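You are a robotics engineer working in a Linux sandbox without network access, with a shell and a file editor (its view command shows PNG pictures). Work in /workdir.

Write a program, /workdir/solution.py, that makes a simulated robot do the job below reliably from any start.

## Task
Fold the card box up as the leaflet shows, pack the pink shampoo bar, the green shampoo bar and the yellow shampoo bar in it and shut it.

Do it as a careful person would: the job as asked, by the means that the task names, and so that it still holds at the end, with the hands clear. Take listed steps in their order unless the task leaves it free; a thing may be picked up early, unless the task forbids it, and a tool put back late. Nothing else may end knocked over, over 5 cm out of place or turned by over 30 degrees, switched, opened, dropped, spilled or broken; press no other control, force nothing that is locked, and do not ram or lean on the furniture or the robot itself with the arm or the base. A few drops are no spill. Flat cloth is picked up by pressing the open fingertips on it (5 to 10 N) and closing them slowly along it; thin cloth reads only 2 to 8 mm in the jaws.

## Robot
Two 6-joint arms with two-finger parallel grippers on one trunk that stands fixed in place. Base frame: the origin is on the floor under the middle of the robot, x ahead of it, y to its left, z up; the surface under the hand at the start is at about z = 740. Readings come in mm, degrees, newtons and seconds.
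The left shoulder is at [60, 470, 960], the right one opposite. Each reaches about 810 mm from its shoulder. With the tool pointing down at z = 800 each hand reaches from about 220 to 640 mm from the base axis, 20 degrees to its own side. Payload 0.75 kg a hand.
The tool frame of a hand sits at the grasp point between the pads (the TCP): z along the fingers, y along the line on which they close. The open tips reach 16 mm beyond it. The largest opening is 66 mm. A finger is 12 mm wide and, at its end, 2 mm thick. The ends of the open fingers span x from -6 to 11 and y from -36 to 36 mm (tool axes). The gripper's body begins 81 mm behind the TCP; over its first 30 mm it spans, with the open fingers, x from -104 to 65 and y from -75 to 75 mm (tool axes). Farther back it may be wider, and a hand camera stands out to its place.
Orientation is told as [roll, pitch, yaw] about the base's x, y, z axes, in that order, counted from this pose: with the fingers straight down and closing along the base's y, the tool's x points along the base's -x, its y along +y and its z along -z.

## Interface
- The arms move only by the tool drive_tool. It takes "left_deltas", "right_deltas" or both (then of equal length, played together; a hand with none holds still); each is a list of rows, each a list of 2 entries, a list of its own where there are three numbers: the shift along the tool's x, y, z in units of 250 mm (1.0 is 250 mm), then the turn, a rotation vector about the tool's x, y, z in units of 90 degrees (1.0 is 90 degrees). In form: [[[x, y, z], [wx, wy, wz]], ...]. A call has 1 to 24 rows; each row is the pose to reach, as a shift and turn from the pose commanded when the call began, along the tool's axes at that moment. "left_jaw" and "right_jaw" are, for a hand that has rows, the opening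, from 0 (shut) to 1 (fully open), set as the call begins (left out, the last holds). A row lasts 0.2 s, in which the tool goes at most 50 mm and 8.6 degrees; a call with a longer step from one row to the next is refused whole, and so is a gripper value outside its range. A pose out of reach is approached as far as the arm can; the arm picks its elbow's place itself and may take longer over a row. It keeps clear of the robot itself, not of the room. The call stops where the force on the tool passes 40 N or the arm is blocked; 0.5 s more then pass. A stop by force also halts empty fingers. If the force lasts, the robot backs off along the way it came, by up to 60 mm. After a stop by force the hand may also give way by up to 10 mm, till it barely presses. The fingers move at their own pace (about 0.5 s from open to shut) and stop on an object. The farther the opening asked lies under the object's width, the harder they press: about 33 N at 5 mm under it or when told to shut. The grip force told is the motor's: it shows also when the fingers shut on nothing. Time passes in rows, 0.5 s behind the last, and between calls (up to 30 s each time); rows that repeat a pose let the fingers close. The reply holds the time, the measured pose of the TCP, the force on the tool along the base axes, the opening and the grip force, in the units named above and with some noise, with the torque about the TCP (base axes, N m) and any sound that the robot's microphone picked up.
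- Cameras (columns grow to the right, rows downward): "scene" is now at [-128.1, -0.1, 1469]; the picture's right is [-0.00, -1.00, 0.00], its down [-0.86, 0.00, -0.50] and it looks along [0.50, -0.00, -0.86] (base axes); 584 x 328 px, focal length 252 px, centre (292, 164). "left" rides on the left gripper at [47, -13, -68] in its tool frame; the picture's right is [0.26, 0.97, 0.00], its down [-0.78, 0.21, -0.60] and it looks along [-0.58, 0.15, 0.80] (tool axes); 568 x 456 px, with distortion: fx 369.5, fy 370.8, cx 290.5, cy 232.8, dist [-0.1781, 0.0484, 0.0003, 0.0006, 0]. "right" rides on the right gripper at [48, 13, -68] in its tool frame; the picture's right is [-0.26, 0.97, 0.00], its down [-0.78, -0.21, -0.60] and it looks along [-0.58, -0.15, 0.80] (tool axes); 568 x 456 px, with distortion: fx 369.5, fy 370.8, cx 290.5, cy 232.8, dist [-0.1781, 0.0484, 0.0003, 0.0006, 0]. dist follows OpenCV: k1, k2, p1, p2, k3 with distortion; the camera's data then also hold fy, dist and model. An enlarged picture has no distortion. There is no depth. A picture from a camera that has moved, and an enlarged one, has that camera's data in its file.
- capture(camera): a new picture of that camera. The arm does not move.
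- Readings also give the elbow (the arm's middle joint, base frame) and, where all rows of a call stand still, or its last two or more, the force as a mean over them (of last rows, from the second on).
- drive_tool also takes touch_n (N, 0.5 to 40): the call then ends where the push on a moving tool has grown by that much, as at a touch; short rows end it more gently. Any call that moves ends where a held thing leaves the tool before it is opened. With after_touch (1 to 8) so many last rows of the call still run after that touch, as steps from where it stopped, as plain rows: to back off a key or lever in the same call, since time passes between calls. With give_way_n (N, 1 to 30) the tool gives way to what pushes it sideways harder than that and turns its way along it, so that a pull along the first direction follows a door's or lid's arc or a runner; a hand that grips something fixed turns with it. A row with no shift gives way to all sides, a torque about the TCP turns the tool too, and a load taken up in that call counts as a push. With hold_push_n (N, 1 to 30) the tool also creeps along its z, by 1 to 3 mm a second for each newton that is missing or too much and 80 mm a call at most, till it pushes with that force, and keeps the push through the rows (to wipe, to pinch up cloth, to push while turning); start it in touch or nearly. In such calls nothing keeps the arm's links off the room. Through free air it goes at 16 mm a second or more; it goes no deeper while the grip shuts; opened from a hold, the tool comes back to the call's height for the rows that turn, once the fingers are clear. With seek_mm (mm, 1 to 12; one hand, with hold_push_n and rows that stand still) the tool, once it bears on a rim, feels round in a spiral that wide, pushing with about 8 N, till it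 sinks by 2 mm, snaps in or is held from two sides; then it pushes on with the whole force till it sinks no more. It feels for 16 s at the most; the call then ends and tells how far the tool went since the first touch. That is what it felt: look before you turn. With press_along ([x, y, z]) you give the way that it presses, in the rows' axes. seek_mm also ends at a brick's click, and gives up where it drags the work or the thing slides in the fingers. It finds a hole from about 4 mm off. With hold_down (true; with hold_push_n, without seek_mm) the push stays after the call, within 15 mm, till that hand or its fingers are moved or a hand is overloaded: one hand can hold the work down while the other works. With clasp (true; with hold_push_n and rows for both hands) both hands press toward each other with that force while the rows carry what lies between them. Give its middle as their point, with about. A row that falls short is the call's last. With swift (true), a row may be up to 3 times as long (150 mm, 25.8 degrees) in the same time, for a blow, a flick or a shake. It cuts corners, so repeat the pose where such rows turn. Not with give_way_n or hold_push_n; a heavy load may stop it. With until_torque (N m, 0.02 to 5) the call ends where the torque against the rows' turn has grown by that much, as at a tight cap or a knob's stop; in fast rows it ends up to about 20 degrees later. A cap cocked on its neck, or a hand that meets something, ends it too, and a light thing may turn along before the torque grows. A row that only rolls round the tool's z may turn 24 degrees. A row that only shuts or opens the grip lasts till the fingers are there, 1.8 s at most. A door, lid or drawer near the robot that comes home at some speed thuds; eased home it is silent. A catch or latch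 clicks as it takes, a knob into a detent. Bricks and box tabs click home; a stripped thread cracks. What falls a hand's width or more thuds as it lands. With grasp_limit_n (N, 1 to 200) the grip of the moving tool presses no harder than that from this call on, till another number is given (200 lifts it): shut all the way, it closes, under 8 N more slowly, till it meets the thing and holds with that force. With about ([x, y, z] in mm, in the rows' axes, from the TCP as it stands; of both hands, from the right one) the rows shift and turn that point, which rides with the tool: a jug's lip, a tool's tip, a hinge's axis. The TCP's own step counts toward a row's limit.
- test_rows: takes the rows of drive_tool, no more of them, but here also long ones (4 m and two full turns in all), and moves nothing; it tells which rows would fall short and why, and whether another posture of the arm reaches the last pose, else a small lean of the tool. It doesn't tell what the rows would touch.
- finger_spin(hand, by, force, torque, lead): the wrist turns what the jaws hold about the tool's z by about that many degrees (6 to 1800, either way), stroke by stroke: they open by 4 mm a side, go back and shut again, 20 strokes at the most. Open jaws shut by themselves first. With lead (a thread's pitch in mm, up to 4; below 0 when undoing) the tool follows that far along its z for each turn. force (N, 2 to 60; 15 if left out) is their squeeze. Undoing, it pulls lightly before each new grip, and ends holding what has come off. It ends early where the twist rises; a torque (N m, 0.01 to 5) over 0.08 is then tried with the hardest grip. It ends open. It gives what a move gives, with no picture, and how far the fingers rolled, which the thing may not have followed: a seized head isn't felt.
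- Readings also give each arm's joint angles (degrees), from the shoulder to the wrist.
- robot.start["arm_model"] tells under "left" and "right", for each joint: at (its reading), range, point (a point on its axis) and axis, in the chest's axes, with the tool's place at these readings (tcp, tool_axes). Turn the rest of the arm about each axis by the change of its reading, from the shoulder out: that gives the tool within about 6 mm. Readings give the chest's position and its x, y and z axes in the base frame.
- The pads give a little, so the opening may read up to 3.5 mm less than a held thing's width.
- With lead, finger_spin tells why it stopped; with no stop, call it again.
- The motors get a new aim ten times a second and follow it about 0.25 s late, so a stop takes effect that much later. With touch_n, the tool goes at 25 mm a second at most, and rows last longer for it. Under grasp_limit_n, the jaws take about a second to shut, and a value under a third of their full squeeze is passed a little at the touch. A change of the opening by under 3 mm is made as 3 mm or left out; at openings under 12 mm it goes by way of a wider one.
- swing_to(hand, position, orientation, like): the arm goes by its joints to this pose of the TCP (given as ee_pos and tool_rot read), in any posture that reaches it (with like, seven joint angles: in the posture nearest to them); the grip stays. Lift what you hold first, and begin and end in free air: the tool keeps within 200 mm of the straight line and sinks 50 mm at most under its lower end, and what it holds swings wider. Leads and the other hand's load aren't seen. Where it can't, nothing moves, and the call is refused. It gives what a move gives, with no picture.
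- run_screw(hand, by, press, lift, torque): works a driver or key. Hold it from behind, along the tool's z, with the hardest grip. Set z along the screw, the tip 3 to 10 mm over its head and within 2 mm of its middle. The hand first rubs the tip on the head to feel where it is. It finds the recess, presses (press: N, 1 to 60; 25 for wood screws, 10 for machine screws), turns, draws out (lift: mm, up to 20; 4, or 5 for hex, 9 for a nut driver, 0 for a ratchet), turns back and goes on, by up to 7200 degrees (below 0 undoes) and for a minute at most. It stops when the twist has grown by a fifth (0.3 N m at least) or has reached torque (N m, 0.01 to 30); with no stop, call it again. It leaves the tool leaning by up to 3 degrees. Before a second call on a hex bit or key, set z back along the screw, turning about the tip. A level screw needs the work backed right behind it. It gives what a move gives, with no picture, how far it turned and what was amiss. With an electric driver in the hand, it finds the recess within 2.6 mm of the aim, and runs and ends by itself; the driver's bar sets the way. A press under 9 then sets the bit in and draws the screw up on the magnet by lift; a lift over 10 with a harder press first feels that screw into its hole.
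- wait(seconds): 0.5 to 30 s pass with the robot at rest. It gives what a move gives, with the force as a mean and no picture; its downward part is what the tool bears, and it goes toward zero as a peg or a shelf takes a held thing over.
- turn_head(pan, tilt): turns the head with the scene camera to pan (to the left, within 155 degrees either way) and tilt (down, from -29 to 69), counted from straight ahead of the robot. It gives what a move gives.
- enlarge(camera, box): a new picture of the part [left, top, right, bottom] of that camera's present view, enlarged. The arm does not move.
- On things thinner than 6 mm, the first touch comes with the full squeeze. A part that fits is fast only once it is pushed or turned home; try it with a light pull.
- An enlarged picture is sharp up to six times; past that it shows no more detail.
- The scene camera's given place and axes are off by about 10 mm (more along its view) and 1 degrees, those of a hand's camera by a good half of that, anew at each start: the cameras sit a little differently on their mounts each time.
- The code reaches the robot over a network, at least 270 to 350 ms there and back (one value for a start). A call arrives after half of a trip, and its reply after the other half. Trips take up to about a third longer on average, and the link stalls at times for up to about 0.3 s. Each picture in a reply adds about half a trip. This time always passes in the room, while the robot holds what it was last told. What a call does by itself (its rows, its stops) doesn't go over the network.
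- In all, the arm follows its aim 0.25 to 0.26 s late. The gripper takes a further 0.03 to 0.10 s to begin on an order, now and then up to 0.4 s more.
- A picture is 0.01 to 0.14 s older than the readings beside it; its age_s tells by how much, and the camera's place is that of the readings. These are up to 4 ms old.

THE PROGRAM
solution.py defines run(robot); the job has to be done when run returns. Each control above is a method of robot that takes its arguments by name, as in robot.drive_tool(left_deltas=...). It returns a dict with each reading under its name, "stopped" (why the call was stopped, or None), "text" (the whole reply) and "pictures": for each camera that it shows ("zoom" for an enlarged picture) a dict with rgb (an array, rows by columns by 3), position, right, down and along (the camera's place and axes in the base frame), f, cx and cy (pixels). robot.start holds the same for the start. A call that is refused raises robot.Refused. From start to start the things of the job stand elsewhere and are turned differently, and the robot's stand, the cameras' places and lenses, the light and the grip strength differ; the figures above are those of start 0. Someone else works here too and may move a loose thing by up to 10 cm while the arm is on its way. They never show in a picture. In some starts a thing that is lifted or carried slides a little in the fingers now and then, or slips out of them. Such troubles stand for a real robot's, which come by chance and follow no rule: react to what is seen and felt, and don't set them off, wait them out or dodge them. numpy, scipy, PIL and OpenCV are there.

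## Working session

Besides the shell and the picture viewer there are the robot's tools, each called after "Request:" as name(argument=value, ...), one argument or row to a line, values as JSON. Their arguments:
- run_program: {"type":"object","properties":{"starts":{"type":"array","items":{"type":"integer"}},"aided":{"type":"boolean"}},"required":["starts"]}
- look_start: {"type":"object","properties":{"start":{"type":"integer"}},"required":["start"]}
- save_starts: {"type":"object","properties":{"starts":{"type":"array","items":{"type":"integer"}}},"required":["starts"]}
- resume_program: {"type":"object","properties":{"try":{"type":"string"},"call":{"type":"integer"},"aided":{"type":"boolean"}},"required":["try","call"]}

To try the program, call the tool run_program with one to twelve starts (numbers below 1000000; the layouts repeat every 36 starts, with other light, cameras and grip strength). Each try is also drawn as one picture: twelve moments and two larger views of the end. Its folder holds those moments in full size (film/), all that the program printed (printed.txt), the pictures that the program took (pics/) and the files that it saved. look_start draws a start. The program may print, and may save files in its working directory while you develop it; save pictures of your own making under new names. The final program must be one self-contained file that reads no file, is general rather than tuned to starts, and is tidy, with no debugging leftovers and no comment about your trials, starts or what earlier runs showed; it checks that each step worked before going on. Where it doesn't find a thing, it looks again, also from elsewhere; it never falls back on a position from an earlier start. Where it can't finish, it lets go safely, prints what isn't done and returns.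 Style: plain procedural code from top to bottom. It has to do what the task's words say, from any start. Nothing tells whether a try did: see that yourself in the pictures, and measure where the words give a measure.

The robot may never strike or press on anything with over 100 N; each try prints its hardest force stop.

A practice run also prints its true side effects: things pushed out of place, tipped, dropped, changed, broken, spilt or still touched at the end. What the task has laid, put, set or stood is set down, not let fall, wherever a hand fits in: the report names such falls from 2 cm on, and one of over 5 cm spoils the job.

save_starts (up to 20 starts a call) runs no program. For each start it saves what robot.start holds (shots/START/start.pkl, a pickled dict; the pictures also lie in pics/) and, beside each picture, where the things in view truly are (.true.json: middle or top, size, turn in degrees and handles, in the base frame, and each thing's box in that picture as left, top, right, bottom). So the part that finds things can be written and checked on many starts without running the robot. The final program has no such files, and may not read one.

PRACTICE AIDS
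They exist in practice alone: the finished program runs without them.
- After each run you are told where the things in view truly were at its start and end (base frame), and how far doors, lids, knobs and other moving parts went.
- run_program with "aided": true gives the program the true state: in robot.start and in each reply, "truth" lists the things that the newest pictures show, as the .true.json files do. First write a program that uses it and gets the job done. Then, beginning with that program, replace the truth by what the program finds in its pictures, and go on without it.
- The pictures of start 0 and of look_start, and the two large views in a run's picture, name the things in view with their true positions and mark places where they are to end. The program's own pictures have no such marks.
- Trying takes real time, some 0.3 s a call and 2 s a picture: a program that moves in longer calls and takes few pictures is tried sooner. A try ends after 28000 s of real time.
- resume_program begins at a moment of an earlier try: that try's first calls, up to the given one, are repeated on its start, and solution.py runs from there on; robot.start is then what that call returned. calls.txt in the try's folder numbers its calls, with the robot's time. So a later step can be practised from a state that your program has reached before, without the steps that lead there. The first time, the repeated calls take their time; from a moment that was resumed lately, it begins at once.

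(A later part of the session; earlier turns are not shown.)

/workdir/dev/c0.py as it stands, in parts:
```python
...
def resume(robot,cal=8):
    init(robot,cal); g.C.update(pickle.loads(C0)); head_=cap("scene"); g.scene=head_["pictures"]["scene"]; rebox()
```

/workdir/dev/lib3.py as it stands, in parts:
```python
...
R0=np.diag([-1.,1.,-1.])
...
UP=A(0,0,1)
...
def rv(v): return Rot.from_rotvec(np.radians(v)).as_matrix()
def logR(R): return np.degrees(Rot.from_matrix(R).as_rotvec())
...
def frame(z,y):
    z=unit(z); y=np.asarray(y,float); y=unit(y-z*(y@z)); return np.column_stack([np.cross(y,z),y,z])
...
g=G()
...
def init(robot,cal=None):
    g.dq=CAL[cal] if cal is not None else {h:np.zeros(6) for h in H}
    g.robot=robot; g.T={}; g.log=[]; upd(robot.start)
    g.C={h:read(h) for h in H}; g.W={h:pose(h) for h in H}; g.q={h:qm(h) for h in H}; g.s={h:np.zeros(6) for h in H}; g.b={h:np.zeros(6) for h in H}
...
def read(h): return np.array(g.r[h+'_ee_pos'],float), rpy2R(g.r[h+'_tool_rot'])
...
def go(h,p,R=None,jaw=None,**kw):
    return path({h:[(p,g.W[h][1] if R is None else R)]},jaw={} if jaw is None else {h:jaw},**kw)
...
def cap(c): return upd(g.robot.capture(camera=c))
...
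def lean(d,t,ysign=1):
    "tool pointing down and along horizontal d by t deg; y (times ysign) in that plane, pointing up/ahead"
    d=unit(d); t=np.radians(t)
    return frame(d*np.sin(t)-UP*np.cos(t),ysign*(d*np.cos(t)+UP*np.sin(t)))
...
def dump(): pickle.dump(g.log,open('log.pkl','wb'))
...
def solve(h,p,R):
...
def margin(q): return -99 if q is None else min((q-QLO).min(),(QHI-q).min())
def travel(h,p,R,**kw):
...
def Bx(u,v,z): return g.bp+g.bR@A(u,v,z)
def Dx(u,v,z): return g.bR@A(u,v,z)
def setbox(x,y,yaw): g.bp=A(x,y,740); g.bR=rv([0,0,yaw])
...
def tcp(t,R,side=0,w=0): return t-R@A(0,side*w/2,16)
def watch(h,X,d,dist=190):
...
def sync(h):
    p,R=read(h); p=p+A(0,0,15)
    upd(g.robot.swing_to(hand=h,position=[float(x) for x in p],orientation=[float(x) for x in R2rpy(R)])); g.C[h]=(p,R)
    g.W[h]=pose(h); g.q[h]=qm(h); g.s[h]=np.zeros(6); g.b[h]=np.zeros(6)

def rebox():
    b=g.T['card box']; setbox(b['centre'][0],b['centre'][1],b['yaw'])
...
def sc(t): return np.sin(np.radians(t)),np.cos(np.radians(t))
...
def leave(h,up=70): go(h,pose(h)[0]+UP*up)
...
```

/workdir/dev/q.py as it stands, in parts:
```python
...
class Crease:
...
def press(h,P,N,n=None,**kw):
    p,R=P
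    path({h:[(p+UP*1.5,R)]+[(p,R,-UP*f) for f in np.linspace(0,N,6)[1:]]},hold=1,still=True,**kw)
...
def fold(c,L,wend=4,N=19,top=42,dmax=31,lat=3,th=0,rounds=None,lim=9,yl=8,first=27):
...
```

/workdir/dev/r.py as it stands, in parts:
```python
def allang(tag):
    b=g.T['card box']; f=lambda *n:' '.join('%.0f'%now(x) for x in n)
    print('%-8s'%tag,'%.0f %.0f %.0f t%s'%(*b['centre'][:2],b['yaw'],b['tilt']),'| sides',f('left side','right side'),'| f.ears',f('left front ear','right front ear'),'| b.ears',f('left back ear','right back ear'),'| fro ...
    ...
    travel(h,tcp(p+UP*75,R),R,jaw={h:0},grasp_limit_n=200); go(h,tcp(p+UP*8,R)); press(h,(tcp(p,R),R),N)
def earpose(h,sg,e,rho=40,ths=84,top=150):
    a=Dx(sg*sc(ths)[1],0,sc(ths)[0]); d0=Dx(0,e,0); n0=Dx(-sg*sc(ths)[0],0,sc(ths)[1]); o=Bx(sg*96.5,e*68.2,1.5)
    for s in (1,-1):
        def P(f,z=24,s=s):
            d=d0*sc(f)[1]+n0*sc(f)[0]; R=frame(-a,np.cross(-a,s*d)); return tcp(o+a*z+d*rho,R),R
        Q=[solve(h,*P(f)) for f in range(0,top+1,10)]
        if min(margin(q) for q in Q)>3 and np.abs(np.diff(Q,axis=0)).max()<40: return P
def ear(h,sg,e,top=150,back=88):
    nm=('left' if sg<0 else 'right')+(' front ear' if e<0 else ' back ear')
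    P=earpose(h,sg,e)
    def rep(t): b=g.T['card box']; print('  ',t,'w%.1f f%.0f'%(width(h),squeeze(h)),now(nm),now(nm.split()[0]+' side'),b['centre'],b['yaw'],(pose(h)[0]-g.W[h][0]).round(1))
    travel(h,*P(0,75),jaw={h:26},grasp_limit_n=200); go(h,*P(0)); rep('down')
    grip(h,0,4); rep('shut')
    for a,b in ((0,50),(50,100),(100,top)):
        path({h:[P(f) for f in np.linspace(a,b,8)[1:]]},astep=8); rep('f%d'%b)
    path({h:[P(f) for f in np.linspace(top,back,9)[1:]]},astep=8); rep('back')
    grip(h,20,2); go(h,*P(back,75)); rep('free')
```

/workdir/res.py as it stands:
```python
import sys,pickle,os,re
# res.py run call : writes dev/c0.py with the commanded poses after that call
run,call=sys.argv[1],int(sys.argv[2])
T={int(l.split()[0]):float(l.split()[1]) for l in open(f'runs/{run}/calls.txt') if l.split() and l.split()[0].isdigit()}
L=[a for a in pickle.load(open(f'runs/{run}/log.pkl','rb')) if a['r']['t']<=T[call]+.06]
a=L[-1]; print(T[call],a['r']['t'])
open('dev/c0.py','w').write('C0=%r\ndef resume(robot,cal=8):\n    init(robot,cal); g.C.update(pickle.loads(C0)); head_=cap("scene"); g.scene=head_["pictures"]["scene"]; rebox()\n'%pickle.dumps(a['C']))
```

```bash
cd /workdir && cat dev/e9.py | head -30; grep -l test_rows dev/*.py; cat lay.py; python3 lay.py
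```

```text
def drag(h,at,to):
    p=Bx(*at,3); R=lean(p*A(1,1,0)-A(60,470*(1 if h=='left' else -1),0),15); R=pick(h,p,R)
    travel(h,tcp(p+UP*60,R),R,jaw={h:0}); go(h,tcp(p+UP*5,R)); go(h,tcp(p,R),force={h:-UP*15},hold=1); st('pressed',h)
    d=A(*to,740)-g.bp
    go(h,tcp(p+d,R),force={h:-UP*15},step=15,hold=1); st('dragged',h)
    go(h,tip(h)-16*R[:,2]+UP*60)
def side(h,sg,name):
    rebox()
    s=1 if (pick(h,Bx(sg*100,0,20),frame(-UP,Dx(sg,0,0)))[:,1]@Dx(sg,0,0))>0 else -1
    RR=lambda t:frame(Dx(sg*sc(t)[0],0,-sc(t)[1]),s*Dx(sg,0,0))
    def P(u,t,w,z): return tcp(Bx(sg*u,0,z),RR(t),-s,w),RR(t)
    F={h:-UP*24}
    travel(h,*P(81,-1.5,66,70),jaw={h:66}); go(h,*P(81,-1.5,66,8)); go(h,*P(81,-1.5,66,2.5),force=F,hold=2); st('down',h,name)
    go(h,*P(81,-1.5,62,2.5),jaw=0,hold=7,force=F,grasp_limit_n=12); st('close',h,name)
    for t in (10,20,30,38):
        go(h,*P(81,t,g.r[h+'_width'],2.5),force=F,hold=1,astep=2); st('t%d'%t,h,name)
        if g.r[h+'_finger_force']<2 or g.r[h+'_width']<30: break
    cap('left')
    go(h,*P(81,t,g.r[h+'_width'],9)); go(h,*P(78,t,66,12),jaw=66,grasp_limit_n=200)
    go(h,*P(78,0,66,55)); st('up',h,name); cap('left')
    def Q(th,r,t): return tcp(Bx(sg*(96.5+r*sc(th)[1]),0,1.5+r*sc(th)[0]),RR(t)),RR(t)
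    rebox(); a=g.T[name]['now']; zt=max(6,45*sc(a)[0]-20); u=(96.5+45*sc(a)[1]+96.5+(zt-4)/np.tan(np.radians(a)))/2
    go(h,tcp(Bx(sg*u,0,55),RR(0)),RR(0),jaw=50); go(h,tcp(Bx(sg*u,0,zt),RR(0))); st('straddle',h,name)
    grip(h,0,4); st('shut',h,name); cap('left')
    dep=45*sc(a)[0]-zt
    go(h,*Q(90,45-dep,0),step=4,hold=2); st('risen',h,name); cap('left')
    path({h:[Q(90+t,45-dep,t) for t in range(5,25,5)]},hold=1); st('tilted',h,name)
    grip(h,40); go(h,*Q(90,70,0)); st('free',h,name); cap('left')
    rebox(); a=g.T[name]['now']; zt=45*sc(a)[0]-24; u=(96.5+45*sc(a)[1]+96.5+(zt-2)/np.tan(np.radians(a)))/2
    go(h,tcp(Bx(sg*u,0,55),RR(0)),RR(0),jaw=50); go(h,tcp(Bx(sg*u,0,zt),RR(0))); st('straddle',h,name)
dev/e10.py
import json,glob,pickle
for s in range(36):
    T={}
    bars=[]
    for c in ['scene','left','right']:
        d=json.load(open(f'shots/{s}/pics/000_{c}.true.json'))
        for t in d['things']:
            if t['name']=='shampoo bar':
                if t['centre'] not in [b[0] for b in bars]: bars.append((t['centre'],t['yaw'],t['size']))
            else: T[t['name']]=t
    b=T.get('card box',{})
    g=lambda n,k:T.get(n,{}).get(k)
    st=pickle.load(open(f'shots/{s}/start.pkl','rb'))
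    print(s,b.get('centre'),b.get('yaw'),b.get('size'),'| board',g('drying board','centre'),g('drying board','yaw'),'| leaf',g('box leaflet','centre'),g('box leaflet','yaw'),[(x[0][:2],x[1]) for x in bars], [k for k in T if not k.startswith('card box') and k not in ('drying board','box leaflet')], st['chest position'],st['arm_model']['left']['point'][1], st['pictures']['scene']['position'])
d=json.load(open(f'shots/1/pics/000_scene.true.json'))
for t in d['things']: print(t)
0 [381.0, -84.0, 741.0] -178.0 [193.0, 143.0, 3.0] | board [499.0, 220.0, 744.0] 65.0 | leaf None None [([580.0, 182.0], 71.0), ([499.0, 220.0], 57.0), ([417.0, 258.0], 68.0)] [] [-0.1, -0.0, 960.1] [60.0, 470.0, 0.0] [-1.281e+02 -1.000e-01  1.469e+03]
1 [337.0, -182.0, 741.0] 177.0 [193.0, 143.0, 3.0] | board [411.0, 175.0, 744.0] 148.0 | leaf [628.0, -239.0, 873.0] -97.0 [([459.0, 251.0], 154.0), ([411.0, 175.0], 140.0), ([363.0, 98.0], 151.0)] [] [-0.1, 0.0, 960.0] [60.0, 470.0, 0.0] [-119.7    2.8 1491.3]
2 [352.0, -143.0, 741.0] -175.0 [193.0, 143.0, 3.0] | board [431.0, 192.0, 744.0] 26.0 | leaf None None [([470.0, 111.0], 32.0), ([431.0, 192.0], 18.0), ([391.0, 273.0], 29.0)] [] [-0.0, -0.2, 960.1] [60.0, 470.0, 0.0] [-131.2   36.9 1487.5]
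3 [372.0, -110.0, 741.0] 154.0 [193.0, 143.0, 3.0] | board None None | leaf None None [([390.0, 241.0], -105.0), ([474.0, 209.0], -119.0), ([558.0, 176.0], -108.0)] [] [0.0, 0.2, 960.0] [60.0, 470.0, 0.0] [-125.1  -25.4 1489.3]
4 [409.0, -84.0, 741.0] -158.0 [193.0, 143.0, 3.0] | board None None | leaf None None [([429.0, 245.0], -92.0), ([518.0, 232.0], -106.0), ([607.0, 220.0], -95.0)] [] [-0.0, -0.0, 960.0] [60.0, 470.0, 0.0] [-133.9   26.8 1480.1]
5 [345.0, -258.0, 741.0] -147.0 [193.0, 143.0, 3.0] | board [428.0, 122.0, 744.0] -68.0 | leaf None None [([344.0, 89.0], -62.0), ([428.0, 122.0], -76.0), ([511.0, 155.0], -65.0)] [] [0.0, 0.0, 959.9] [60.0, 470.0, 0.0] [-136.7  -21.7 1475.9]
6 [305.0, -66.0, 741.0] 146.0 [193.0, 143.0, 3.0] | board [440.0, 285.0, 744.0] -104.0 | leaf None None [([352.0, 307.0], -98.0), ([440.0, 285.0], -112.0), ([527.0, 263.0], -101.0)] [] [-0.1, 0.0, 960.1] [60.0, 470.0, 0.0] [-126.2    7.6 1483.7]
7 [339.0, -206.0, 741.0] 160.0 [193.0, 143.0, 3.0] | board [561.0, 153.0, 744.0] -1.0 | leaf None None [([560.0, 63.0], 5.0), ([561.0, 153.0], -9.0), ([562.0, 243.0], 2.0)] [] [-0.1, -0.0, 960.2] [60.0, 470.0, 0.0] [-145.8  -26.  1469.8]
8 [400.0, 9.0, 741.0] 172.0 [193.0, 143.0, 3.0] | board [386.0, 325.0, 744.0] -108.0 | leaf None None [([300.0, 353.0], -102.0), ([386.0, 325.0], -116.0), ([471.0, 297.0], -105.0)] [] [0.0, -0.1, 960.1] [60.0, 470.0, 0.0] [-151.9   38.3 1470.4]
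9 [318.0, -173.0, 741.0] 176.0 [193.0, 143.0, 3.0] | board [420.0, 193.0, 744.0] -11.0 | leaf None None [([404.0, 105.0], -5.0), ([420.0, 193.0], -19.0), ([437.0, 281.0], -8.0)] [] [-0.1, 0.2, 960.0] [60.0, 470.0, 0.0] [-119.   -16.4 1494.6]
10 [337.0, -142.0, 741.0] -168.0 [193.0, 143.0, 3.0] | board [482.0, 256.0, 744.0] -154.0 | leaf None None [([442.0, 337.0], -148.0), ([482.0, 256.0], -162.0), ([522.0, 176.0], -151.0)] [] [0.1, -0.1, 960.1] [60.0, 470.0, 0.0] [-121.2  -14.6 1490.9]
11 [411.0, -40.0, 741.0] -161.0 [193.0, 143.0, 3.0] | board [448.0, 248.0, 744.0] 115.0 | leaf None None [([530.0, 286.0], 121.0), ([448.0, 248.0], 107.0), ([366.0, 210.0], 118.0)] [] [0.1, -0.0, 960.1] [60.0, 470.0, 0.0] [-119.8   23.4 1486.4]
12 [361.0, -182.0, 741.0] -24.0 [193.0, 143.0, 3.0] | board [436.0, 215.0, 744.0] 100.0 | leaf None None [([525.0, 230.0], 106.0), ([436.0, 215.0], 92.0), ([347.0, 200.0], 103.0)] [] [-0.2, -0.2, 960.0] [60.0, 470.0, 0.0] [-127.7   20.6 1484.6]
13 [353.0, -141.0, 741.0] 150.0 [193.0, 143.0, 3.0] | board [495.0, 212.0, 744.0] 114.0 | leaf None None [([577.0, 248.0], 120.0), ([495.0, 212.0], 106.0), ([413.0, 175.0], 117.0)] [] [0.0, -0.2, 960.2] [60.0, 470.0, 0.0] [-114.5  -10.  1500. ]
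14 [378.0, -183.0, 741.0] 167.0 [193.0, 143.0, 3.0] | board [502.0, 161.0, 744.0] 112.0 | leaf None None [([586.0, 194.0], 118.0), ([502.0, 161.0], 104.0), ([418.0, 128.0], 115.0)] [] [-0.1, -0.1, 960.0] [60.0, 470.0, 0.0] [-122.2  -21.2 1491.5]
15 [452.0, -86.0, 741.0] -150.0 [193.0, 143.0, 3.0] | board [467.0, 179.0, 744.0] -86.0 | leaf None None [([377.0, 173.0], -80.0), ([467.0, 179.0], -94.0), ([556.0, 186.0], -83.0)] [] [0.0, -0.2, 960.0] [60.0, 470.0, 0.0] [-129.7  -11.2 1480.3]
16 [399.0, -133.0, 741.0] 168.0 [193.0, 143.0, 3.0] | board [431.0, 208.0, 744.0] 5.0 | leaf None None [([439.0, 118.0], 11.0), ([431.0, 208.0], -3.0), ([424.0, 297.0], 8.0)] [] [0.0, -0.1, 959.9] [60.0, 470.0, 0.0] [-128.3  -22.6 1484.5]
17 [323.0, -81.0, 741.0] 10.0 [193.0, 143.0, 3.0] | board [519.0, 272.0, 744.0] 114.0 | leaf None None [([601.0, 309.0], 120.0), ([519.0, 272.0], 106.0), ([437.0, 236.0], 117.0)] [] [0.1, 0.1, 959.9] [60.0, 470.0, 0.0] [-125.6  -11.3 1484.9]
18 [357.0, -114.0, 741.0] 166.0 [193.0, 143.0, 3.0] | board None None | leaf None None [([574.0, 184.0], 64.0), ([497.0, 231.0], 50.0), ([421.0, 279.0], 61.0)] [] [0.1, -0.0, 959.9] [60.0, 470.0, 0.0] [-121.9    9.5 1489.1]
19 [419.0, -299.0, 741.0] 178.0 [193.0, 143.0, 3.0] | board [395.0, 71.0, 744.0] 14.0 | leaf None None [([418.0, -16.0], 20.0), ([395.0, 71.0], 6.0), ([373.0, 159.0], 17.0)] [] [0.1, -0.0, 960.0] [60.0, 470.0, 0.0] [-127.7  -28.7 1487.5]
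20 [332.0, -37.0, 741.0] -141.0 [193.0, 143.0, 3.0] | board [428.0, 394.0, 744.0] -97.0 | leaf None None [([339.0, 404.0], -90.0), ([428.0, 394.0], -104.0), ([517.0, 384.0], -93.0)] [] [-0.1, 0.1, 959.9] [60.0, 470.0, 0.0] [-122.3   -5.7 1488.1]
21 [367.0, -77.0, 741.0] 153.0 [193.0, 143.0, 3.0] | board [501.0, 259.0, 744.0] -64.0 | leaf None None [([421.0, 220.0], -58.0), ([501.0, 259.0], -72.0), ([582.0, 299.0], -61.0)] [] [0.1, -0.0, 960.1] [60.0, 470.0, 0.0] [-119.8   14.1 1492.9]
22 [275.0, -122.0, 741.0] 177.0 [193.0, 143.0, 3.0] | board [422.0, 199.0, 744.0] 11.0 | leaf [640.0, -146.0, 873.0] -87.0 [([440.0, 111.0], 17.0), ([422.0, 199.0], 3.0), ([404.0, 287.0], 14.0)] [] [0.2, 0.0, 960.0] [60.0, 470.0, 0.0] [-124.5   24.2 1489.6]
23 [339.0, -200.0, 741.0] 158.0 [193.0, 143.0, 3.0] | board [414.0, 165.0, 744.0] -83.0 | leaf [661.0, -166.0, 873.0] -97.0 [([324.0, 155.0], -77.0), ([414.0, 165.0], -91.0), ([503.0, 175.0], -80.0)] [] [0.0, -0.1, 960.1] [60.0, 470.0, 0.0] [-125.3  -21.1 1487.5]
24 [344.0, -198.0, 741.0] -179.0 [193.0, 143.0, 3.0] | board [436.0, 225.0, 744.0] -67.0 | leaf None None [([353.0, 190.0], -61.0), ([436.0, 225.0], -75.0), ([519.0, 261.0], -64.0)] [] [-0.0, 0.1, 960.0] [60.0, 470.0, 0.0] [-143.2  -23.9 1471.1]
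25 [290.0, -9.0, 741.0] 164.0 [193.0, 143.0, 3.0] | board [525.0, 255.0, 744.0] 73.0 | leaf None None [([611.0, 228.0], 79.0), ([525.0, 255.0], 65.0), ([439.0, 281.0], 76.0)] [] [0.2, 0.0, 960.0] [60.0, 470.0, 0.0] [-132.2   -7.6 1477.5]
26 [374.0, -177.0, 741.0] -20.0 [193.0, 143.0, 3.0] | board [425.0, 279.0, 744.0] -93.0 | leaf None None [([335.0, 283.0], -87.0), ([425.0, 279.0], -101.0), ([515.0, 274.0], -90.0)] [] [0.3, -0.1, 959.9] [60.0, 470.0, 0.0] [-140.8  -15.1 1470.9]
27 [398.0, -26.0, 741.0] -172.0 [193.0, 143.0, 3.0] | board [340.0, 348.0, 744.0] 178.0 | leaf None None [([343.0, 438.0], -176.0), ([340.0, 348.0], 170.0), ([336.0, 258.0], -179.0)] [] [-0.3, 0.2, 959.9] [60.0, 470.0, 0.0] [-1.1630e+02  3.0000e-01  1.4964e+03]
28 [438.0, -121.0, 741.0] -179.0 [193.0, 143.0, 3.0] | board None None | leaf None None [([568.0, 295.0], 173.0), ([549.0, 207.0], 159.0), ([529.0, 119.0], 170.0)] [] [0.2, 0.1, 960.0] [60.0, 470.0, 0.0] [-121.6  -19.8 1491.8]
29 [387.0, -220.0, 741.0] -166.0 [193.0, 143.0, 3.0] | board [414.0, 156.0, 744.0] 139.0 | leaf None None [([473.0, 224.0], 145.0), ([414.0, 156.0], 131.0), ([355.0, 88.0], 142.0)] [] [0.0, 0.1, 959.8] [60.0, 470.0, 0.0] [-126.1  -11.2 1484.2]
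30 [292.0, -107.0, 741.0] 145.0 [193.0, 143.0, 3.0] | board [516.0, 165.0, 744.0] 118.0 | leaf None None [([596.0, 208.0], 124.0), ([516.0, 165.0], 110.0), ([437.0, 122.0], 121.0)] [] [-0.1, -0.1, 960.0] [60.0, 470.0, 0.0] [-140.5  -17.  1471.6]
31 [314.0, -134.0, 741.0] -178.0 [193.0, 143.0, 3.0] | board None None | leaf [677.0, -230.0, 873.0] -83.0 [([480.0, 88.0], -74.0), ([569.0, 104.0], -88.0), ([657.0, 119.0], -77.0)] [] [-0.1, 0.1, 960.0] [60.0, 470.0, 0.0] [-144.4  -31.7 1472.8]
32 [301.0, -228.0, 741.0] 179.0 [193.0, 143.0, 3.0] | board [445.0, 175.0, 744.0] 17.0 | leaf None None [([471.0, 89.0], 23.0), ([445.0, 175.0], 9.0), ([418.0, 261.0], 20.0)] [] [0.1, 0.2, 960.0] [60.0, 470.0, 0.0] [-145.   -18.8 1468.5]
33 [424.0, -173.0, 741.0] 158.0 [193.0, 143.0, 3.0] | board [548.0, 136.0, 744.0] 96.0 | leaf None None [([638.0, 146.0], 102.0), ([548.0, 136.0], 88.0), ([459.0, 127.0], 99.0)] [] [0.1, 0.1, 959.8] [60.0, 470.0, 0.0] [-119.1   25.8 1497.7]
34 [406.0, -108.0, 741.0] -159.0 [193.0, 143.0, 3.0] | board None None | leaf None None [([525.0, 228.0], 118.0), ([441.0, 194.0], 104.0), ([358.0, 161.0], 115.0)] [] [-0.1, -0.0, 959.8] [60.0, 470.0, 0.0] [-132.     9.2 1477.9]
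35 [316.0, -56.0, 741.0] 160.0 [193.0, 143.0, 3.0] | board [369.0, 282.0, 744.0] -30.0 | leaf None None [([324.0, 204.0], -24.0), ([369.0, 282.0], -38.0), ([414.0, 360.0], -27.0)] [] [0.2, -0.1, 960.0] [60.0, 470.0, 0.0] [-125.4   23.  1488.1]
{'name': 'card box', 'centre': [337.0, -182.0, 741.0], 'size': [193.0, 143.0, 3.0], 'yaw': 177.0, 'tilt': 0, 'foot_top_z': [740.0, 743.0], 'box': [324, 178, 361, 219]}
{'name': 'shampoo bar', 'centre': [459.0, 251.0, 759.0], 'size': [50.0, 50.0, 22.0], 'yaw': 154.0, 'tilt': 0, 'foot_top_z': [748.0, 770.0], 'box': [238, 163, 253, 176]}
{'name': 'card box inside', 'top': [337.0, -184.0, 743.0], 'size': [166.0, 106.0], 'yaw': 177.0}
{'name': 'shampoo bar', 'centre': [411.0, 175.0, 759.0], 'size': [50.0, 50.0, 22.0], 'yaw': 140.0, 'tilt': 0, 'foot_top_z': [748.0, 770.0], 'box': [253, 171, 268, 185]}
{'name': 'shampoo bar', 'centre': [363.0, 98.0, 759.0], 'size': [50.0, 50.0, 22.0], 'yaw': 151.0, 'tilt': 0, 'foot_top_z': [748.0, 770.0], 'box': [269, 180, 284, 195]}
{'name': 'card box left side', 'centre': [456.0, -188.0, 741.0], 'moves': 'turns', 'axis': [-0.05, -1.0, 0.0], 'pivot': [434.0, -187.0, 741.0], 'now': 0.0, 'shut_open': [90.0, 0.0], 'box': [324, 170, 354, 180]}
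{'name': 'card box back wall', 'centre': [333.0, -276.0, 741.0], 'moves': 'turns', 'axis': [-1.0, 0.05, 0.0], 'pivot': [334.0, -254.0, 741.0], 'now': -0.0, 'shut_open': [90.0, 0.0], 'box': [355, 180, 372, 220]}
{'name': 'card box left back ear', 'centre': [452.0, -281.0, 741.0], 'handles': [[442.0, -300.0, 741.0]], 'moves': 'turns', 'axis': [-1.0, 0.05, 0.0], 'pivot': [454.0, -256.0, 741.0], 'now': 0.0, 'shut_open': [90.0, 0.0], 'box': [353, 172, 366, 180]}
{'name': 'drying board', 'centre': [411.0, 175.0, 744.0], 'size': [110.0, 280.0, 8.0], 'yaw': 148.0, 'tilt': 0, 'foot_top_z': [740.0, 748.0], 'box': [231, 160, 293, 204]}
{'name': 'box leaflet', 'centre': [628.0, -239.0, 873.0], 'size': [420.0, 193.0, 265.0], 'yaw': -97.0, 'tilt': 0, 'foot_top_z': [740.0, 1005.0], 'box': [303, 95, 403, 168]}
{'name': 'card box front wall', 'centre': [341.0, -88.0, 741.0], 'moves': 'turns', 'axis': [1.0, -0.05, 0.0], 'pivot': [340.0, -111.0, 741.0], 'now': -0.0, 'shut_open': [90.0, 0.0], 'box': [313, 177, 325, 216]}
{'name': 'card box left front ear', 'centre': [460.0, -91.0, 741.0], 'handles': [[452.0, -68.0, 741.0]], 'moves': 'turns', 'axis': [1.0, -0.05, 0.0], 'pivot': [460.0, -120.0, 741.0], 'now': -0.0, 'shut_open': [90.0, 0.0], 'box': [312, 170, 324, 177]}
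{'name': 'card box lid', 'centre': [329.0, -365.0, 741.0], 'moves': 'turns', 'axis': [-1.0, 0.05, 0.0], 'pivot': [332.0, -299.0, 741.0], 'now': 0.0, 'shut_open': [90.0, 0.0], 'box': [365, 181, 406, 222]}
{'name': 'card box left lid wing', 'centre': [437.0, -373.0, 741.0], 'handles': [[449.0, -384.0, 741.0]], 'moves': 'turns', 'axis': [-0.05, -1.0, 0.0], 'pivot': [421.0, -370.0, 741.0], 'now': 0.0, 'shut_open': [90.0, 0.0], 'box': [366, 176, 393, 183]}
{'name': 'card box wall top', 'centre': [343.0, -62.0, 741.0], 'moves': 'turns', 'axis': [1.0, -0.05, 0.0], 'pivot': [343.0, -66.0, 741.0], 'now': -0.0, 'shut_open': [90.0, 0.0], 'box': [312, 177, 314, 215]}
{'name': 'card box right side', 'centre': [218.0, -177.0, 741.0], 'moves': 'turns', 'axis': [0.05, 1.0, 0.0], 'pivot': [241.0, -178.0, 741.0], 'now': 0.0, 'shut_open': [90.0, 0.0], 'box': [325, 216, 360, 223]}
```

```bash
cd /workdir && cat dev/e10.py | head -30; tail -15 runs/0*/printed.txt | grep -i -B1 -A1 "fall short\|test" | head -20
```

```text
def rows_to(h,L):
    p,R=g.C[h]; return [[(R.T@(a-p)/250).tolist(),(logR(R.T@b)/90).tolist()] for a,b in L]
def run(robot):
    init(robot)
    sync('left'); sync('right')
    travel('left',[330,400,1000],R0); travel('right',[330,-200,900],R0)
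    h='right'
    for name,R in (('yaw0',R0),('yaw90',rv([0,0,90])@R0),('yaw-90',rv([0,0,-90])@R0),('yaw170',rv([0,0,170])@R0)):
        travel('right',[330,-200,900],R)
        L=[(tcp(A(x,-200,742),R),R) for x in range(340,100,-10)]
        r=robot.test_rows(right_deltas=rows_to(h,L)); print(name,{k:v for k,v in r.items() if k!='text'}.keys(),r['text'][:700])
    R=rv([0,0,90])@R0; travel('right',[330,-200,900],R)
    L=[(tcp(A(200,-200,z),R),R) for z in range(860,740,-5)]
    print(robot.test_rows(right_deltas=rows_to(h,L))['text'][:700])
    travel('left',[300,100,900],R0); travel('right',[300,-200,900],R0)
    L=[(A(300,y,900),R0) for y in range(-150,90,10)]
    print(robot.test_rows(right_deltas=rows_to(h,L))['text'][:700])tail: option used in invalid context -- 1
```

```bash
cd /workdir && cat > dev/e19.py <<'E'
def rows_to(h,L):
    p,R=g.C[h]; return [[(R.T@(a-p)/250).tolist(),(logR(R.T@b)/90).tolist()] for a,b in L]
def run(robot):
    init(robot); setbox(385,-195,180)
    sync('left'); sync('right')
    travel('left',[400,150,900],R0); travel('right',[320,-200,900],rv([0,0,70])@R0)
    first=True
    for al in (0,14):
        P0=earpose('right',1,-1)
        def P(f,z=24):
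            p,R=P0(f,z); t=p+16*R[:,2]; R2=rv(R[:,1]*al)@R
            if (R2[:,2]@R[:,0])<0: R2=rv(-R[:,1]*al)@R
            return tcp(t,R2),R2
        RR=[g.C['right']]*2+[P(0,75)]+[P(f) for f in (0,20,40,60,80,100,125,155)]
        for az in (25,0,-15):
            for t in (32,45):
                for roll in (0,90,180,270):
                    res=[]
                    for du in (0,20,40,60):
                        p=Bx(-80+du,-155,3); R=lean(Dx(-sc(az)[0],sc(az)[1],0),t)@rv([0,0,roll]); q=solve('left',tcp(p,R),R)
                        if margin(q)<2 or q[4]<10: res.append('reach'); continue
                        L=[(tcp(p+UP*80,R),R)]+[(tcp(p,R),R)]*(len(RR)-1)
                        r=robot.test_rows(left_deltas=rows_to('left',L),right_deltas=rows_to('right',RR))
                        if first: print(r); first=False
                        x=r['text']; res.append(x[:60] if 'short' in x and 'none' not in x.lower() else 'ok')
                        if 'other arm' in x: break
                    print(al,az,t,roll,'x',np.round(g.bR.T@R[:,0],1),res)
E
cat dev/lib3.py dev/q.py dev/r.py dev/e19.py > solution.py
```

```text
(no output)
```

Request:
run_program(
  starts=[8],
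  aided=true,
)

```text
start 8: the program ran to its end; ended at 59 s after 155 calls; force stops 0; side effects: none; picture: runs/047_start8/film.png
truly, at the start (base frame, mm): card box middle [400.0, 9.0, 741.0], turned 172.0 degrees; shampoo bar middle [300.0, 353.0, 759.0], turned -102.0 degrees; card box inside top [400.0, 7.0, 743.0], turned 172.0 degrees; shampoo bar middle [386.0, 325.0, 759.0], turned -116.0 degrees; shampoo bar middle [471.0, 297.0, 759.0], turned -105.0 degrees; card box right side middle [282.0, 26.0, 741.0], turned to 0.0 degrees (shut 90.0, open 0.0); card box right back ear middle [269.0, -66.0, 741.0], turned to 0.0 degrees (shut 90.0, open 0.0); card box right front ear middle [297.0, 122.0, 741.0], turned to -0.0 degrees (shut 90.0, open 0.0); drying board middle [386.0, 325.0, 744.0], turned -108.0 degrees; card box back wall middle [387.0, -84.0, 741.0], turned to -0.0 degrees (shut 90.0, open 0.0); card box front wall middle [414.0, 102.0, 741.0], turned to -0.0 degrees (shut 90.0, open 0.0); card box right lid wing middle [265.0, -159.0, 741.0], turned to 0.0 degrees (shut 90.0, open 0.0); card box wall top middle [418.0, 128.0, 741.0], turned to -0.0 degrees (shut 90.0, open 0.0); card box inner wall middle [422.0, 153.0, 741.0], turned to 0.0 degrees (shut 90.0, open 0.0); card box lid middle [374.0, -172.0, 741.0], turned to 0.0 degrees (shut 90.0, open 0.0); card box left side middle [518.0, -8.0, 741.0], turned to 0.0 degrees (shut 90.0, open 0.0)
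truly, at the end (base frame, mm): card box middle [400.0, 9.0, 741.0], turned 172.0 degrees; shampoo bar middle [300.0, 353.0, 759.0], turned -102.0 degrees; card box inside top [400.0, 7.0, 743.0], turned 172.0 degrees; shampoo bar middle [386.0, 325.0, 759.0], turned -116.0 degrees; shampoo bar middle [471.0, 297.0, 759.0], turned -105.0 degrees; card box inner wall middle [422.0, 153.0, 741.0], turned to 0.0 degrees (shut 90.0, open 0.0); card box wall top middle [418.0, 128.0, 741.0], turned to -0.0 degrees (shut 90.0, open 0.0); card box front wall middle [414.0, 102.0, 741.0], turned to -0.0 degrees (shut 90.0, open 0.0); card box lid middle [374.0, -172.0, 741.0], turned to 0.0 degrees (shut 90.0, open 0.0); card box right lid wing middle [265.0, -159.0, 741.0], turned to 0.0 degrees (shut 90.0, open 0.0); card box lid flap middle [361.0, -256.0, 741.0], turned to 0.0 degrees (shut 90.0, open 0.0); card box right front ear middle [297.0, 122.0, 741.0], turned to -0.0 degrees (shut 90.0, open 0.0); card box back wall middle [387.0, -84.0, 741.0], turned to -0.0 degrees (shut 90.0, open 0.0); card box left front ear middle [532.0, 87.0, 741.0], turned to -0.0 degrees (shut 90.0, open 0.0); card box right back ear middle [269.0, -66.0, 741.0], turned to 0.0 degrees (shut 90.0, open 0.0); card box right side middle [282.0, 26.0, 741.0], turned to 0.0 degrees (shut 90.0, open 0.0)
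truly, parts that move: card box right side turns from 90 (shut) to 0 (open) degrees: 0 at the start, 0 to 0 on the way, 0 at the end; card box right back ear turns from 90 (shut) to 0 (open) degrees: 0 at the start, 0 to 0 on the way, 0 at the end; card box right front ear turns from 90 (shut) to 0 (open) degrees: -0 at the start, -0 to -0 on the way, -0 at the end; card box back wall turns from 90 (shut) to 0 (open) degrees: -0 at the start, -0 to -0 on the way, -0 at the end; card box front wall turns from 90 (shut) to 0 (open) degrees: -0 at the start, -0 to -0 on the way, -0 at the end; card box right lid wing turns from 90 (shut) to 0 (open) degrees: 0 at the start, 0 to 0 on the way, 0 at the end; card box wall top turns from 90 (shut) to 0 (open) degrees: -0 at the start, -0 to -0 on the way, -0 at the end; card box inner wall turns from 90 (shut) to 0 (open) degrees: 0 at the start, 0 to 0 on the way, 0 at the end
l short: row 1, 2, 3, 4, 5, 6, 7, 8, 9, 1', 'left hand would fall short: row 1, 2, 3, 4, 5, 6, 7, 8, 9, 1', 'left hand would fall short: row 1, 2, 3, 4, 5, 6, 7, 8, 9, 1']
0 -15 32 90 x [0.2 0.8 0.5] ['reach', 'ok', 'ok', 'ok']
0 -15 32 180 x [ 1.  -0.3  0. ] ['reach', 'ok', 'ok', 'ok']
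0 -15 32 270 x [-0.2 -0.8 -0.5] ['reach', 'ok', 'ok', 'ok']
0 -15 45 0 x [-1.   0.3  0. ] ['reach', 'reach', 'left hand would fall short: row 1 (row 1: joint 6 at its end', 'ok']
0 -15 45 90 x [0.2 0.7 0.7] ['ok', 'ok', 'ok', 'ok']
0 -15 45 180 x [ 1.  -0.3  0. ] ['ok', 'ok', 'ok', 'ok']
0 -15 45 270 x [-0.2 -0.7 -0.7] ['ok', 'ok', 'ok', 'ok']
14 25 32 0 x [-0.9 -0.4  0. ] ['ok', 'ok', 'right hand would fall short: row 6, 7, 8, 9, 10, 11 (row 6: ']
14 25 32 90 x [-0.4  0.8  0.5] ['ok', 'ok', 'right hand would fall short: row 6, 7, 8, 9, 10, 11 (row 6: ']
14 25 32 180 x [0.9 0.4 0. ] ['ok', 'right hand would fall short: row 6, 7 (row 6: the arm would ']
14 25 32 270 x [ 0.4 -0.8 -0.5] ['ok', 'ok', 'right hand would fall short: row 6, 7, 8, 9, 10, 11 (row 6: ']
14 25 45 0 x [-0.9 -0.4  0. ] ['ok', 'reach', 'reach', 'reach']
14 25 45 90 x [-0.3  0.6  0.7] ['ok', 'ok', 'reach', 'reach']
14 25 45 180 x [0.9 0.4 0. ] ['ok', 'ok', 'reach', 'reach']
14 25 45 270 x [ 0.3 -0.6 -0.7] ['ok', 'ok', 'reach', 'reach']
14 0 32 0 x [-1.  0.  0.] ['ok', 'ok', 'ok', 'ok']
14 0 32 90 x [-0.   0.8  0.5] ['ok', 'ok', 'ok', 'ok']
14 0 32 180 x [1. 0. 0.] ['ok', 'ok', 'ok', 'ok']
14 0 32 270 x [ 0.  -0.8 -0.5] ['ok', 'ok', 'ok', 'ok']
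14 0 45 0 x [-1.  0.  0.] ['reach', 'reach', 'reach', 'left hand would fall short: row 2, 3, 4, 5, 6, 7, 8, 9, 10, ']
14 0 45 90 x [-0.   0.7  0.7] ['ok', 'ok', 'ok', 'ok']
14 0 45 180 x [1. 0. 0.] ['ok', 'ok', 'ok', 'ok']
14 0 45 270 x [ 0.  -0.7 -0.7] ['ok', 'ok', 'ok', 'ok']
14 -15 32 0 x [-1.   0.3  0. ] ['reach', 'left hand would fall short: row 1, 2, 3, 4, 5, 6, 7, 8, 9, 1', 'left hand would fall short: row 1, 2, 3, 4, 5, 6, 7, 8, 9, 1', 'left hand would fall short: row 1, 2, 3, 4, 5, 6, 7, 8, 9, 1']
14 -15 32 90 x [0.2 0.8 0.5] ['reach', 'ok', 'ok', 'ok']
14 -15 32 180 x [ 1.  -0.3  0. ] ['reach', 'ok', 'ok', 'ok']
14 -15 32 270 x [-0.2 -0.8 -0.5] ['reach', 'ok', 'ok', 'ok']
14 -15 45 0 x [-1.   0.3  0. ] ['reach', 'reach', 'left hand would fall short: row 1 (row 1: joint 6 at its end', 'ok']
14 -15 45 90 x [0.2 0.7 0.7] ['ok', 'ok', 'ok', 'ok']
14 -15 45 180 x [ 1.  -0.3  0. ] ['ok', 'ok', 'ok', 'ok']
14 -15 45 270 x [-0.2 -0.7 -0.7] ['ok', 'ok', 'ok', 'ok']
```

```bash
cd /workdir && head -20 runs/047_start8/printed.txt | cut -c1-260
```

```text
{'stopped': None, 'text': 'every row is in reach', 'every row is in reach': '', 'truth': [{'name': 'card box', 'centre': [400.0, 9.0, 741.0], 'size': [193.0, 143.0, 3.0], 'yaw': 172.0, 'tilt': 0, 'foot_top_z': [740.0, 743.0]}, {'name': 'shampoo bar', 'centre':
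0 25 32 0 x [-0.9 -0.4  0. ] ['ok', 'ok', 'ok', 'ok']
0 25 32 90 x [-0.4  0.8  0.5] ['ok', 'ok', 'ok', 'ok']
0 25 32 180 x [0.9 0.4 0. ] ['ok', 'ok', 'ok', 'ok']
0 25 32 270 x [ 0.4 -0.8 -0.5] ['ok', 'ok', 'ok', 'ok']
0 25 45 0 x [-0.9 -0.4  0. ] ['ok', 'reach', 'reach', 'reach']
0 25 45 90 x [-0.3  0.6  0.7] ['ok', 'ok', 'reach', 'reach']
0 25 45 180 x [0.9 0.4 0. ] ['ok', 'ok', 'reach', 'reach']
0 25 45 270 x [ 0.3 -0.6 -0.7] ['ok', 'ok', 'reach', 'reach']
0 0 32 0 x [-1.  0.  0.] ['ok', 'ok', 'ok', 'ok']
0 0 32 90 x [-0.   0.8  0.5] ['ok', 'ok', 'ok', 'ok']
0 0 32 180 x [1. 0. 0.] ['ok', 'ok', 'ok', 'ok']
0 0 32 270 x [ 0.  -0.8 -0.5] ['ok', 'ok', 'ok', 'ok']
0 0 45 0 x [-1.  0.  0.] ['reach', 'reach', 'reach', 'left hand would fall short: row 2, 3, 4, 5, 6, 7, 8, 9, 10, ']
0 0 45 90 x [-0.   0.7  0.7] ['ok', 'ok', 'ok', 'ok']
0 0 45 180 x [1. 0. 0.] ['ok', 'ok', 'ok', 'ok']
0 0 45 270 x [ 0.  -0.7 -0.7] ['ok', 'ok', 'ok', 'ok']
0 -15 32 0 x [-1.   0.3  0. ] ['reach', 'left hand would fall short: row 1, 2, 3, 4, 5, 6, 7, 8, 9, 1', 'left hand would fall short: row 1, 2, 3, 4, 5, 6, 7, 8, 9, 1', 'left hand would fall short: row 1, 2, 3, 4, 5, 6, 7, 8, 9, 1']
0 -15 32 90 x [0.2 0.8 0.5] ['reach', 'ok', 'ok', 'ok']
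0 -15 32 180 x [ 1.  -0.3  0. ] ['reach', 'ok', 'ok', 'ok']
```

```bash
cd /workdir
python3 res.py 040_start8 78
cat >> dev/r.py <<'E'
def holdv(h,p,R,N=14):
    travel(h,tcp(p+UP*70,R),R,jaw={h:0},grasp_limit_n=200); go(h,tcp(p+UP*8,R)); press(h,(tcp(p,R),R),N)
E
cat > dev/e17.py <<'E'
def run(robot):
    resume(robot); h='right'
    try:
        rebox(); travel('right',*earpose('right',-1,1)(0,95))
        holdv('left',Bx(-10,-155,3),lean(Dx(0,1,0),32,-1)); allang('held'); print(g.bR.T@g.W['left'][1][:,0])
        for sg,e in ((-1,1),(-1,-1),(1,1),(1,-1)): rebox(); ear('right',sg,e,155); allang('ear')
        leave('left',80)
        travel('left',[330,250,950],R0)
        watch('left',Bx(0,-80,10),Dx(.3,-1,.5),400)
        rebox(); fold(Crease(h,(0,-120),(0,-1),['inner wall','wall top','front wall']),45,wend=5,yl=16,first=40)
        allang('hook'); cap('left')
    finally: dump()
E
cat dev/lib3.py dev/q.py dev/r.py dev/c0.py dev/e17.py > solution.py
```

```text
148.0 147.7
```

Request:
resume_program(
  try="040_start8",
  call=78,
  aided=true,
)

```text
start 8: the program crashed; ended at 211 s after 28 calls; force stops 0; side effects: bar box inner is still touched; bar box right back ear is still touched; picture: runs/048_start8/film.png
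truly, at the start (base frame, mm): card box middle [400.0, 9.0, 741.0], turned 172.0 degrees; shampoo bar middle [300.0, 353.0, 759.0], turned -102.0 degrees; card box inside top [400.0, 7.0, 743.0], turned 172.0 degrees; shampoo bar middle [386.0, 325.0, 759.0], turned -116.0 degrees; shampoo bar middle [471.0, 297.0, 759.0], turned -105.0 degrees; card box right side middle [282.0, 26.0, 741.0], turned to 0.0 degrees (shut 90.0, open 0.0); card box right back ear middle [269.0, -66.0, 741.0], turned to 0.0 degrees (shut 90.0, open 0.0); card box right front ear middle [297.0, 122.0, 741.0], turned to -0.0 degrees (shut 90.0, open 0.0); drying board middle [386.0, 325.0, 744.0], turned -108.0 degrees; card box back wall middle [387.0, -84.0, 741.0], turned to -0.0 degrees (shut 90.0, open 0.0); card box front wall middle [414.0, 102.0, 741.0], turned to -0.0 degrees (shut 90.0, open 0.0); card box right lid wing middle [265.0, -159.0, 741.0], turned to 0.0 degrees (shut 90.0, open 0.0); card box wall top middle [418.0, 128.0, 741.0], turned to -0.0 degrees (shut 90.0, open 0.0); card box inner wall middle [422.0, 153.0, 741.0], turned to 0.0 degrees (shut 90.0, open 0.0); card box lid middle [374.0, -172.0, 741.0], turned to 0.0 degrees (shut 90.0, open 0.0); card box left side middle [518.0, -8.0, 741.0], turned to 0.0 degrees (shut 90.0, open 0.0)
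truly, at the end (base frame, mm): card box middle [391.0, -188.0, 741.0], turned 170.0 degrees; shampoo bar middle [300.0, 353.0, 759.0], turned -102.0 degrees; card box inside top [391.0, -189.0, 743.0], turned 170.0 degrees; shampoo bar middle [386.0, 325.0, 759.0], turned -116.0 degrees; shampoo bar middle [471.0, 297.0, 759.0], turned -105.0 degrees; card box right back ear middle [308.0, -238.0, 766.0], turned to 98.7 degrees (shut 90.0, open 0.0); card box inner wall middle [417.0, -44.0, 741.0], turned to 0.1 degrees (shut 90.0, open 0.0); card box wall top middle [412.0, -69.0, 741.0], turned to -0.1 degrees (shut 90.0, open 0.0); card box front wall middle [408.0, -95.0, 741.0], turned to 0.0 degrees (shut 90.0, open 0.0); card box right side middle [295.0, -171.0, 764.0], turned to 85.2 degrees (shut 90.0, open 0.0); card box back wall middle [375.0, -281.0, 741.0], turned to -0.0 degrees (shut 90.0, open 0.0); card box left front ear middle [476.0, -128.0, 769.0], turned to 79.8 degrees (shut 90.0, open 0.0); card box right front ear middle [311.0, -75.0, 764.0], turned to -0.7 degrees (shut 90.0, open 0.0); card box right lid wing middle [252.0, -352.0, 742.0], turned to 0.0 degrees (shut 90.0, open 0.0); card box left back ear middle [453.0, -272.0, 768.0], turned to 80.7 degrees (shut 90.0, open 0.0); card box lid middle [359.0, -368.0, 742.0], turned to 0.1 degrees (shut 90.0, open 0.0)
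truly, parts that move: card box right side turns from 90 (shut) to 0 (open) degrees: 0 at the start, 0 to 85.2 on the way, 85.2 at the end; card box right back ear turns from 90 (shut) to 0 (open) degrees: 0 at the start, -0.9 to 98.7 on the way, 98.7 at the end; card box right front ear turns from 90 (shut) to 0 (open) degrees: -0 at the start, -0.7 to -0 on the way, -0.7 at the end; card box back wall turns from 90 (shut) to 0 (open) degrees: -0 at the start, -0.5 to 0.5 on the way, -0 at the end; card box front wall turns from 90 (shut) to 0 (open) degrees: -0 at the start, -2.5 to 0.4 on the way, 0 at the end; card box right lid wing turns from 90 (shut) to 0 (open) degrees: 0 at the start, 0 to 0 on the way, 0 at the end; card box wall top turns from 90 (shut) to 0 (open) degrees: -0 at the start, -0.1 to 0.9 on the way, -0.1 at the end; card box inner wall turns from 90 (shut) to 0 (open) degrees: 0 at the start, 0 to 1.2 on the way, 0.1 at the end
front -0 -0 0 | lid 0 -0 nan 0 nan
[1. 0. 0.]
   down w25.8 f0 -1.2 79.1 [388.0, -187.0, 742.0] 169.0 [ 0.7 -2.5 -1. ]
   shut w1.9 f33 -1.4 81.6 [388.0, -187.0, 742.0] 169.0 [-1.2 -1.6 -2.3]
   f50 w1.8 f33 50.5 83.2 [389.0, -187.0, 742.0] 169.0 [-1.3 -0.8 -1.5]
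   f100 w1.8 f33 100.6 83.3 [390.0, -187.0, 742.0] 169.0 [-0.5 -0.3 -0.4]
   f155 w1.8 f33 155.1 83.4 [390.0, -187.0, 743.0] 169.0 [-0.4 -0.3 -0.3]
   back w1.8 f34 89.5 83.5 [390.0, -187.0, 742.0] 169.0 [-0.9  0.4 -1.7]
   free w19.8 f0 80.8 79.3 [390.0, -187.0, 742.0] 169.0 [ 1.5  0.1 -1.9]
ear      390 -187 169 t0 | sides 79 nan | f.ears -1 -1 | b.ears 81 -1 | front -0 -0 0 | lid -0 0 nan 0 nan
   down w25.8 f0 -1.0 79.3 [390.0, -187.0, 742.0] 169.0 [ 2.3 -0.8  0.2]
   shut w1.8 f33 -1.1 83.0 [390.0, -187.0, 742.0] 169.0 [ 1.3 -0.8 -1.9]
   f50 w1.8 f33 48.5 84.1 [390.0, -187.0, 742.0] 169.0 [ 1.1 -0.2 -2. ]
   f100 w1.8 f33 98.9 84.5 [390.0, -187.0, 742.0] 169.0 [-0.2  0.5 -2.4]
   f155 w1.8 f33 153.3 83.5 [390.0, -187.0, 742.0] 169.0 [-1.4  0.9 -0.6]
   back w1.8 f33 87.3 83.9 [390.0, -187.0, 743.0] 169.0 [ 0.2 -0.4 -0.3]
   free w19.8 f0 79.9 80.0 [390.0, -187.0, 742.0] 169.0 [ 0.  -0.1 -1.1]
ear      390 -187 169 t0 | sides 80 80 | f.ears 80 -1 | b.ears 81 -1 | front -1 1 0 | lid 0 nan nan 0 nan
   down w25.8 f0 -0.9 80.4 [390.0, -187.0, 742.0] 169.0 [-2.  -0.3 -0.8]
   shut w1.8 f33 -0.7 84.2 [390.0, -187.0, 742.0] 170.0 [-2.4 -0.3 -1.9]
   f50 w1.8 f33 49.0 85.1 [390.0, -187.0, 742.0] 170.0 [-3.3 -1.1 -2.2]
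   f100 w1.8 f33 98.6 85.2 [391.0, -188.0, 741.0] 170.0 [-1.4 -3.8 -2.4]
Traceback (most recent call last):
  File "solution.py", line 317, in run
    for sg,e in ((-1,1),(-1,-1),(1,1),(1,-1)): rebox(); ear('right',sg,e,155); allang('ear')
                                                        ~~~^^^^^^^^^^^^^^^^^^
  File "solution.py", line 304, in ear
    path({h:[P(f) for f in np.linspace(a,b,8)[1:]]},astep=8); rep('f%d'%b)
    ~~~~^^^^^^^^^^^^^^^^^^^^^^^^^^^^^^^^^^^^^^^^^^^^^^^^^^^^
  File "solution.py", line 77, in path
    q2=solve(h,x[0]+DP[h],x[1]); assert margin(q2)>0,('reach',h,x[0],q2)
                                        ^^^^^^^^^^^^
AssertionError: ('reach', 'right', array([ 301.6, -202.4,  783. ]), array([  50.9,   21. ,  120.4,   -9. ,   36.1, -176. ]))
```

```bash
cd /workdir && python3 - <<'E'
s=open('dev/r.py').read()
a=s.index("    for s in (1,-1):"); b=s.index("def ear(h")
s=s[:a]+'''    C=[]
    for s in (1,-1):
        def P(f,z=24,s=s):
            d=d0*sc(f)[1]+n0*sc(f)[0]; R=frame(-a,np.cross(-a,s*d)); return tcp(o+a*z+d*rho,R),R
        Q=[solve(h,*P(f)) for f in np.linspace(0,top,16)]
        if min(margin(q) for q in Q)>0 and np.abs(np.diff(Q,axis=0)).max()<40: C.append((min(12,min(margin(q) for q in Q))+s*.1,P))
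    return max(C,key=lambda c:c[0])[1]
'''+s[b:]
s=s.replace("ths=84,top=150","ths=84,top=155")
open('dev/r.py','w').write(s)
E
cat dev/lib3.py dev/q.py dev/r.py dev/c0.py dev/e17.py > solution.py
```

```text
(no output)
```

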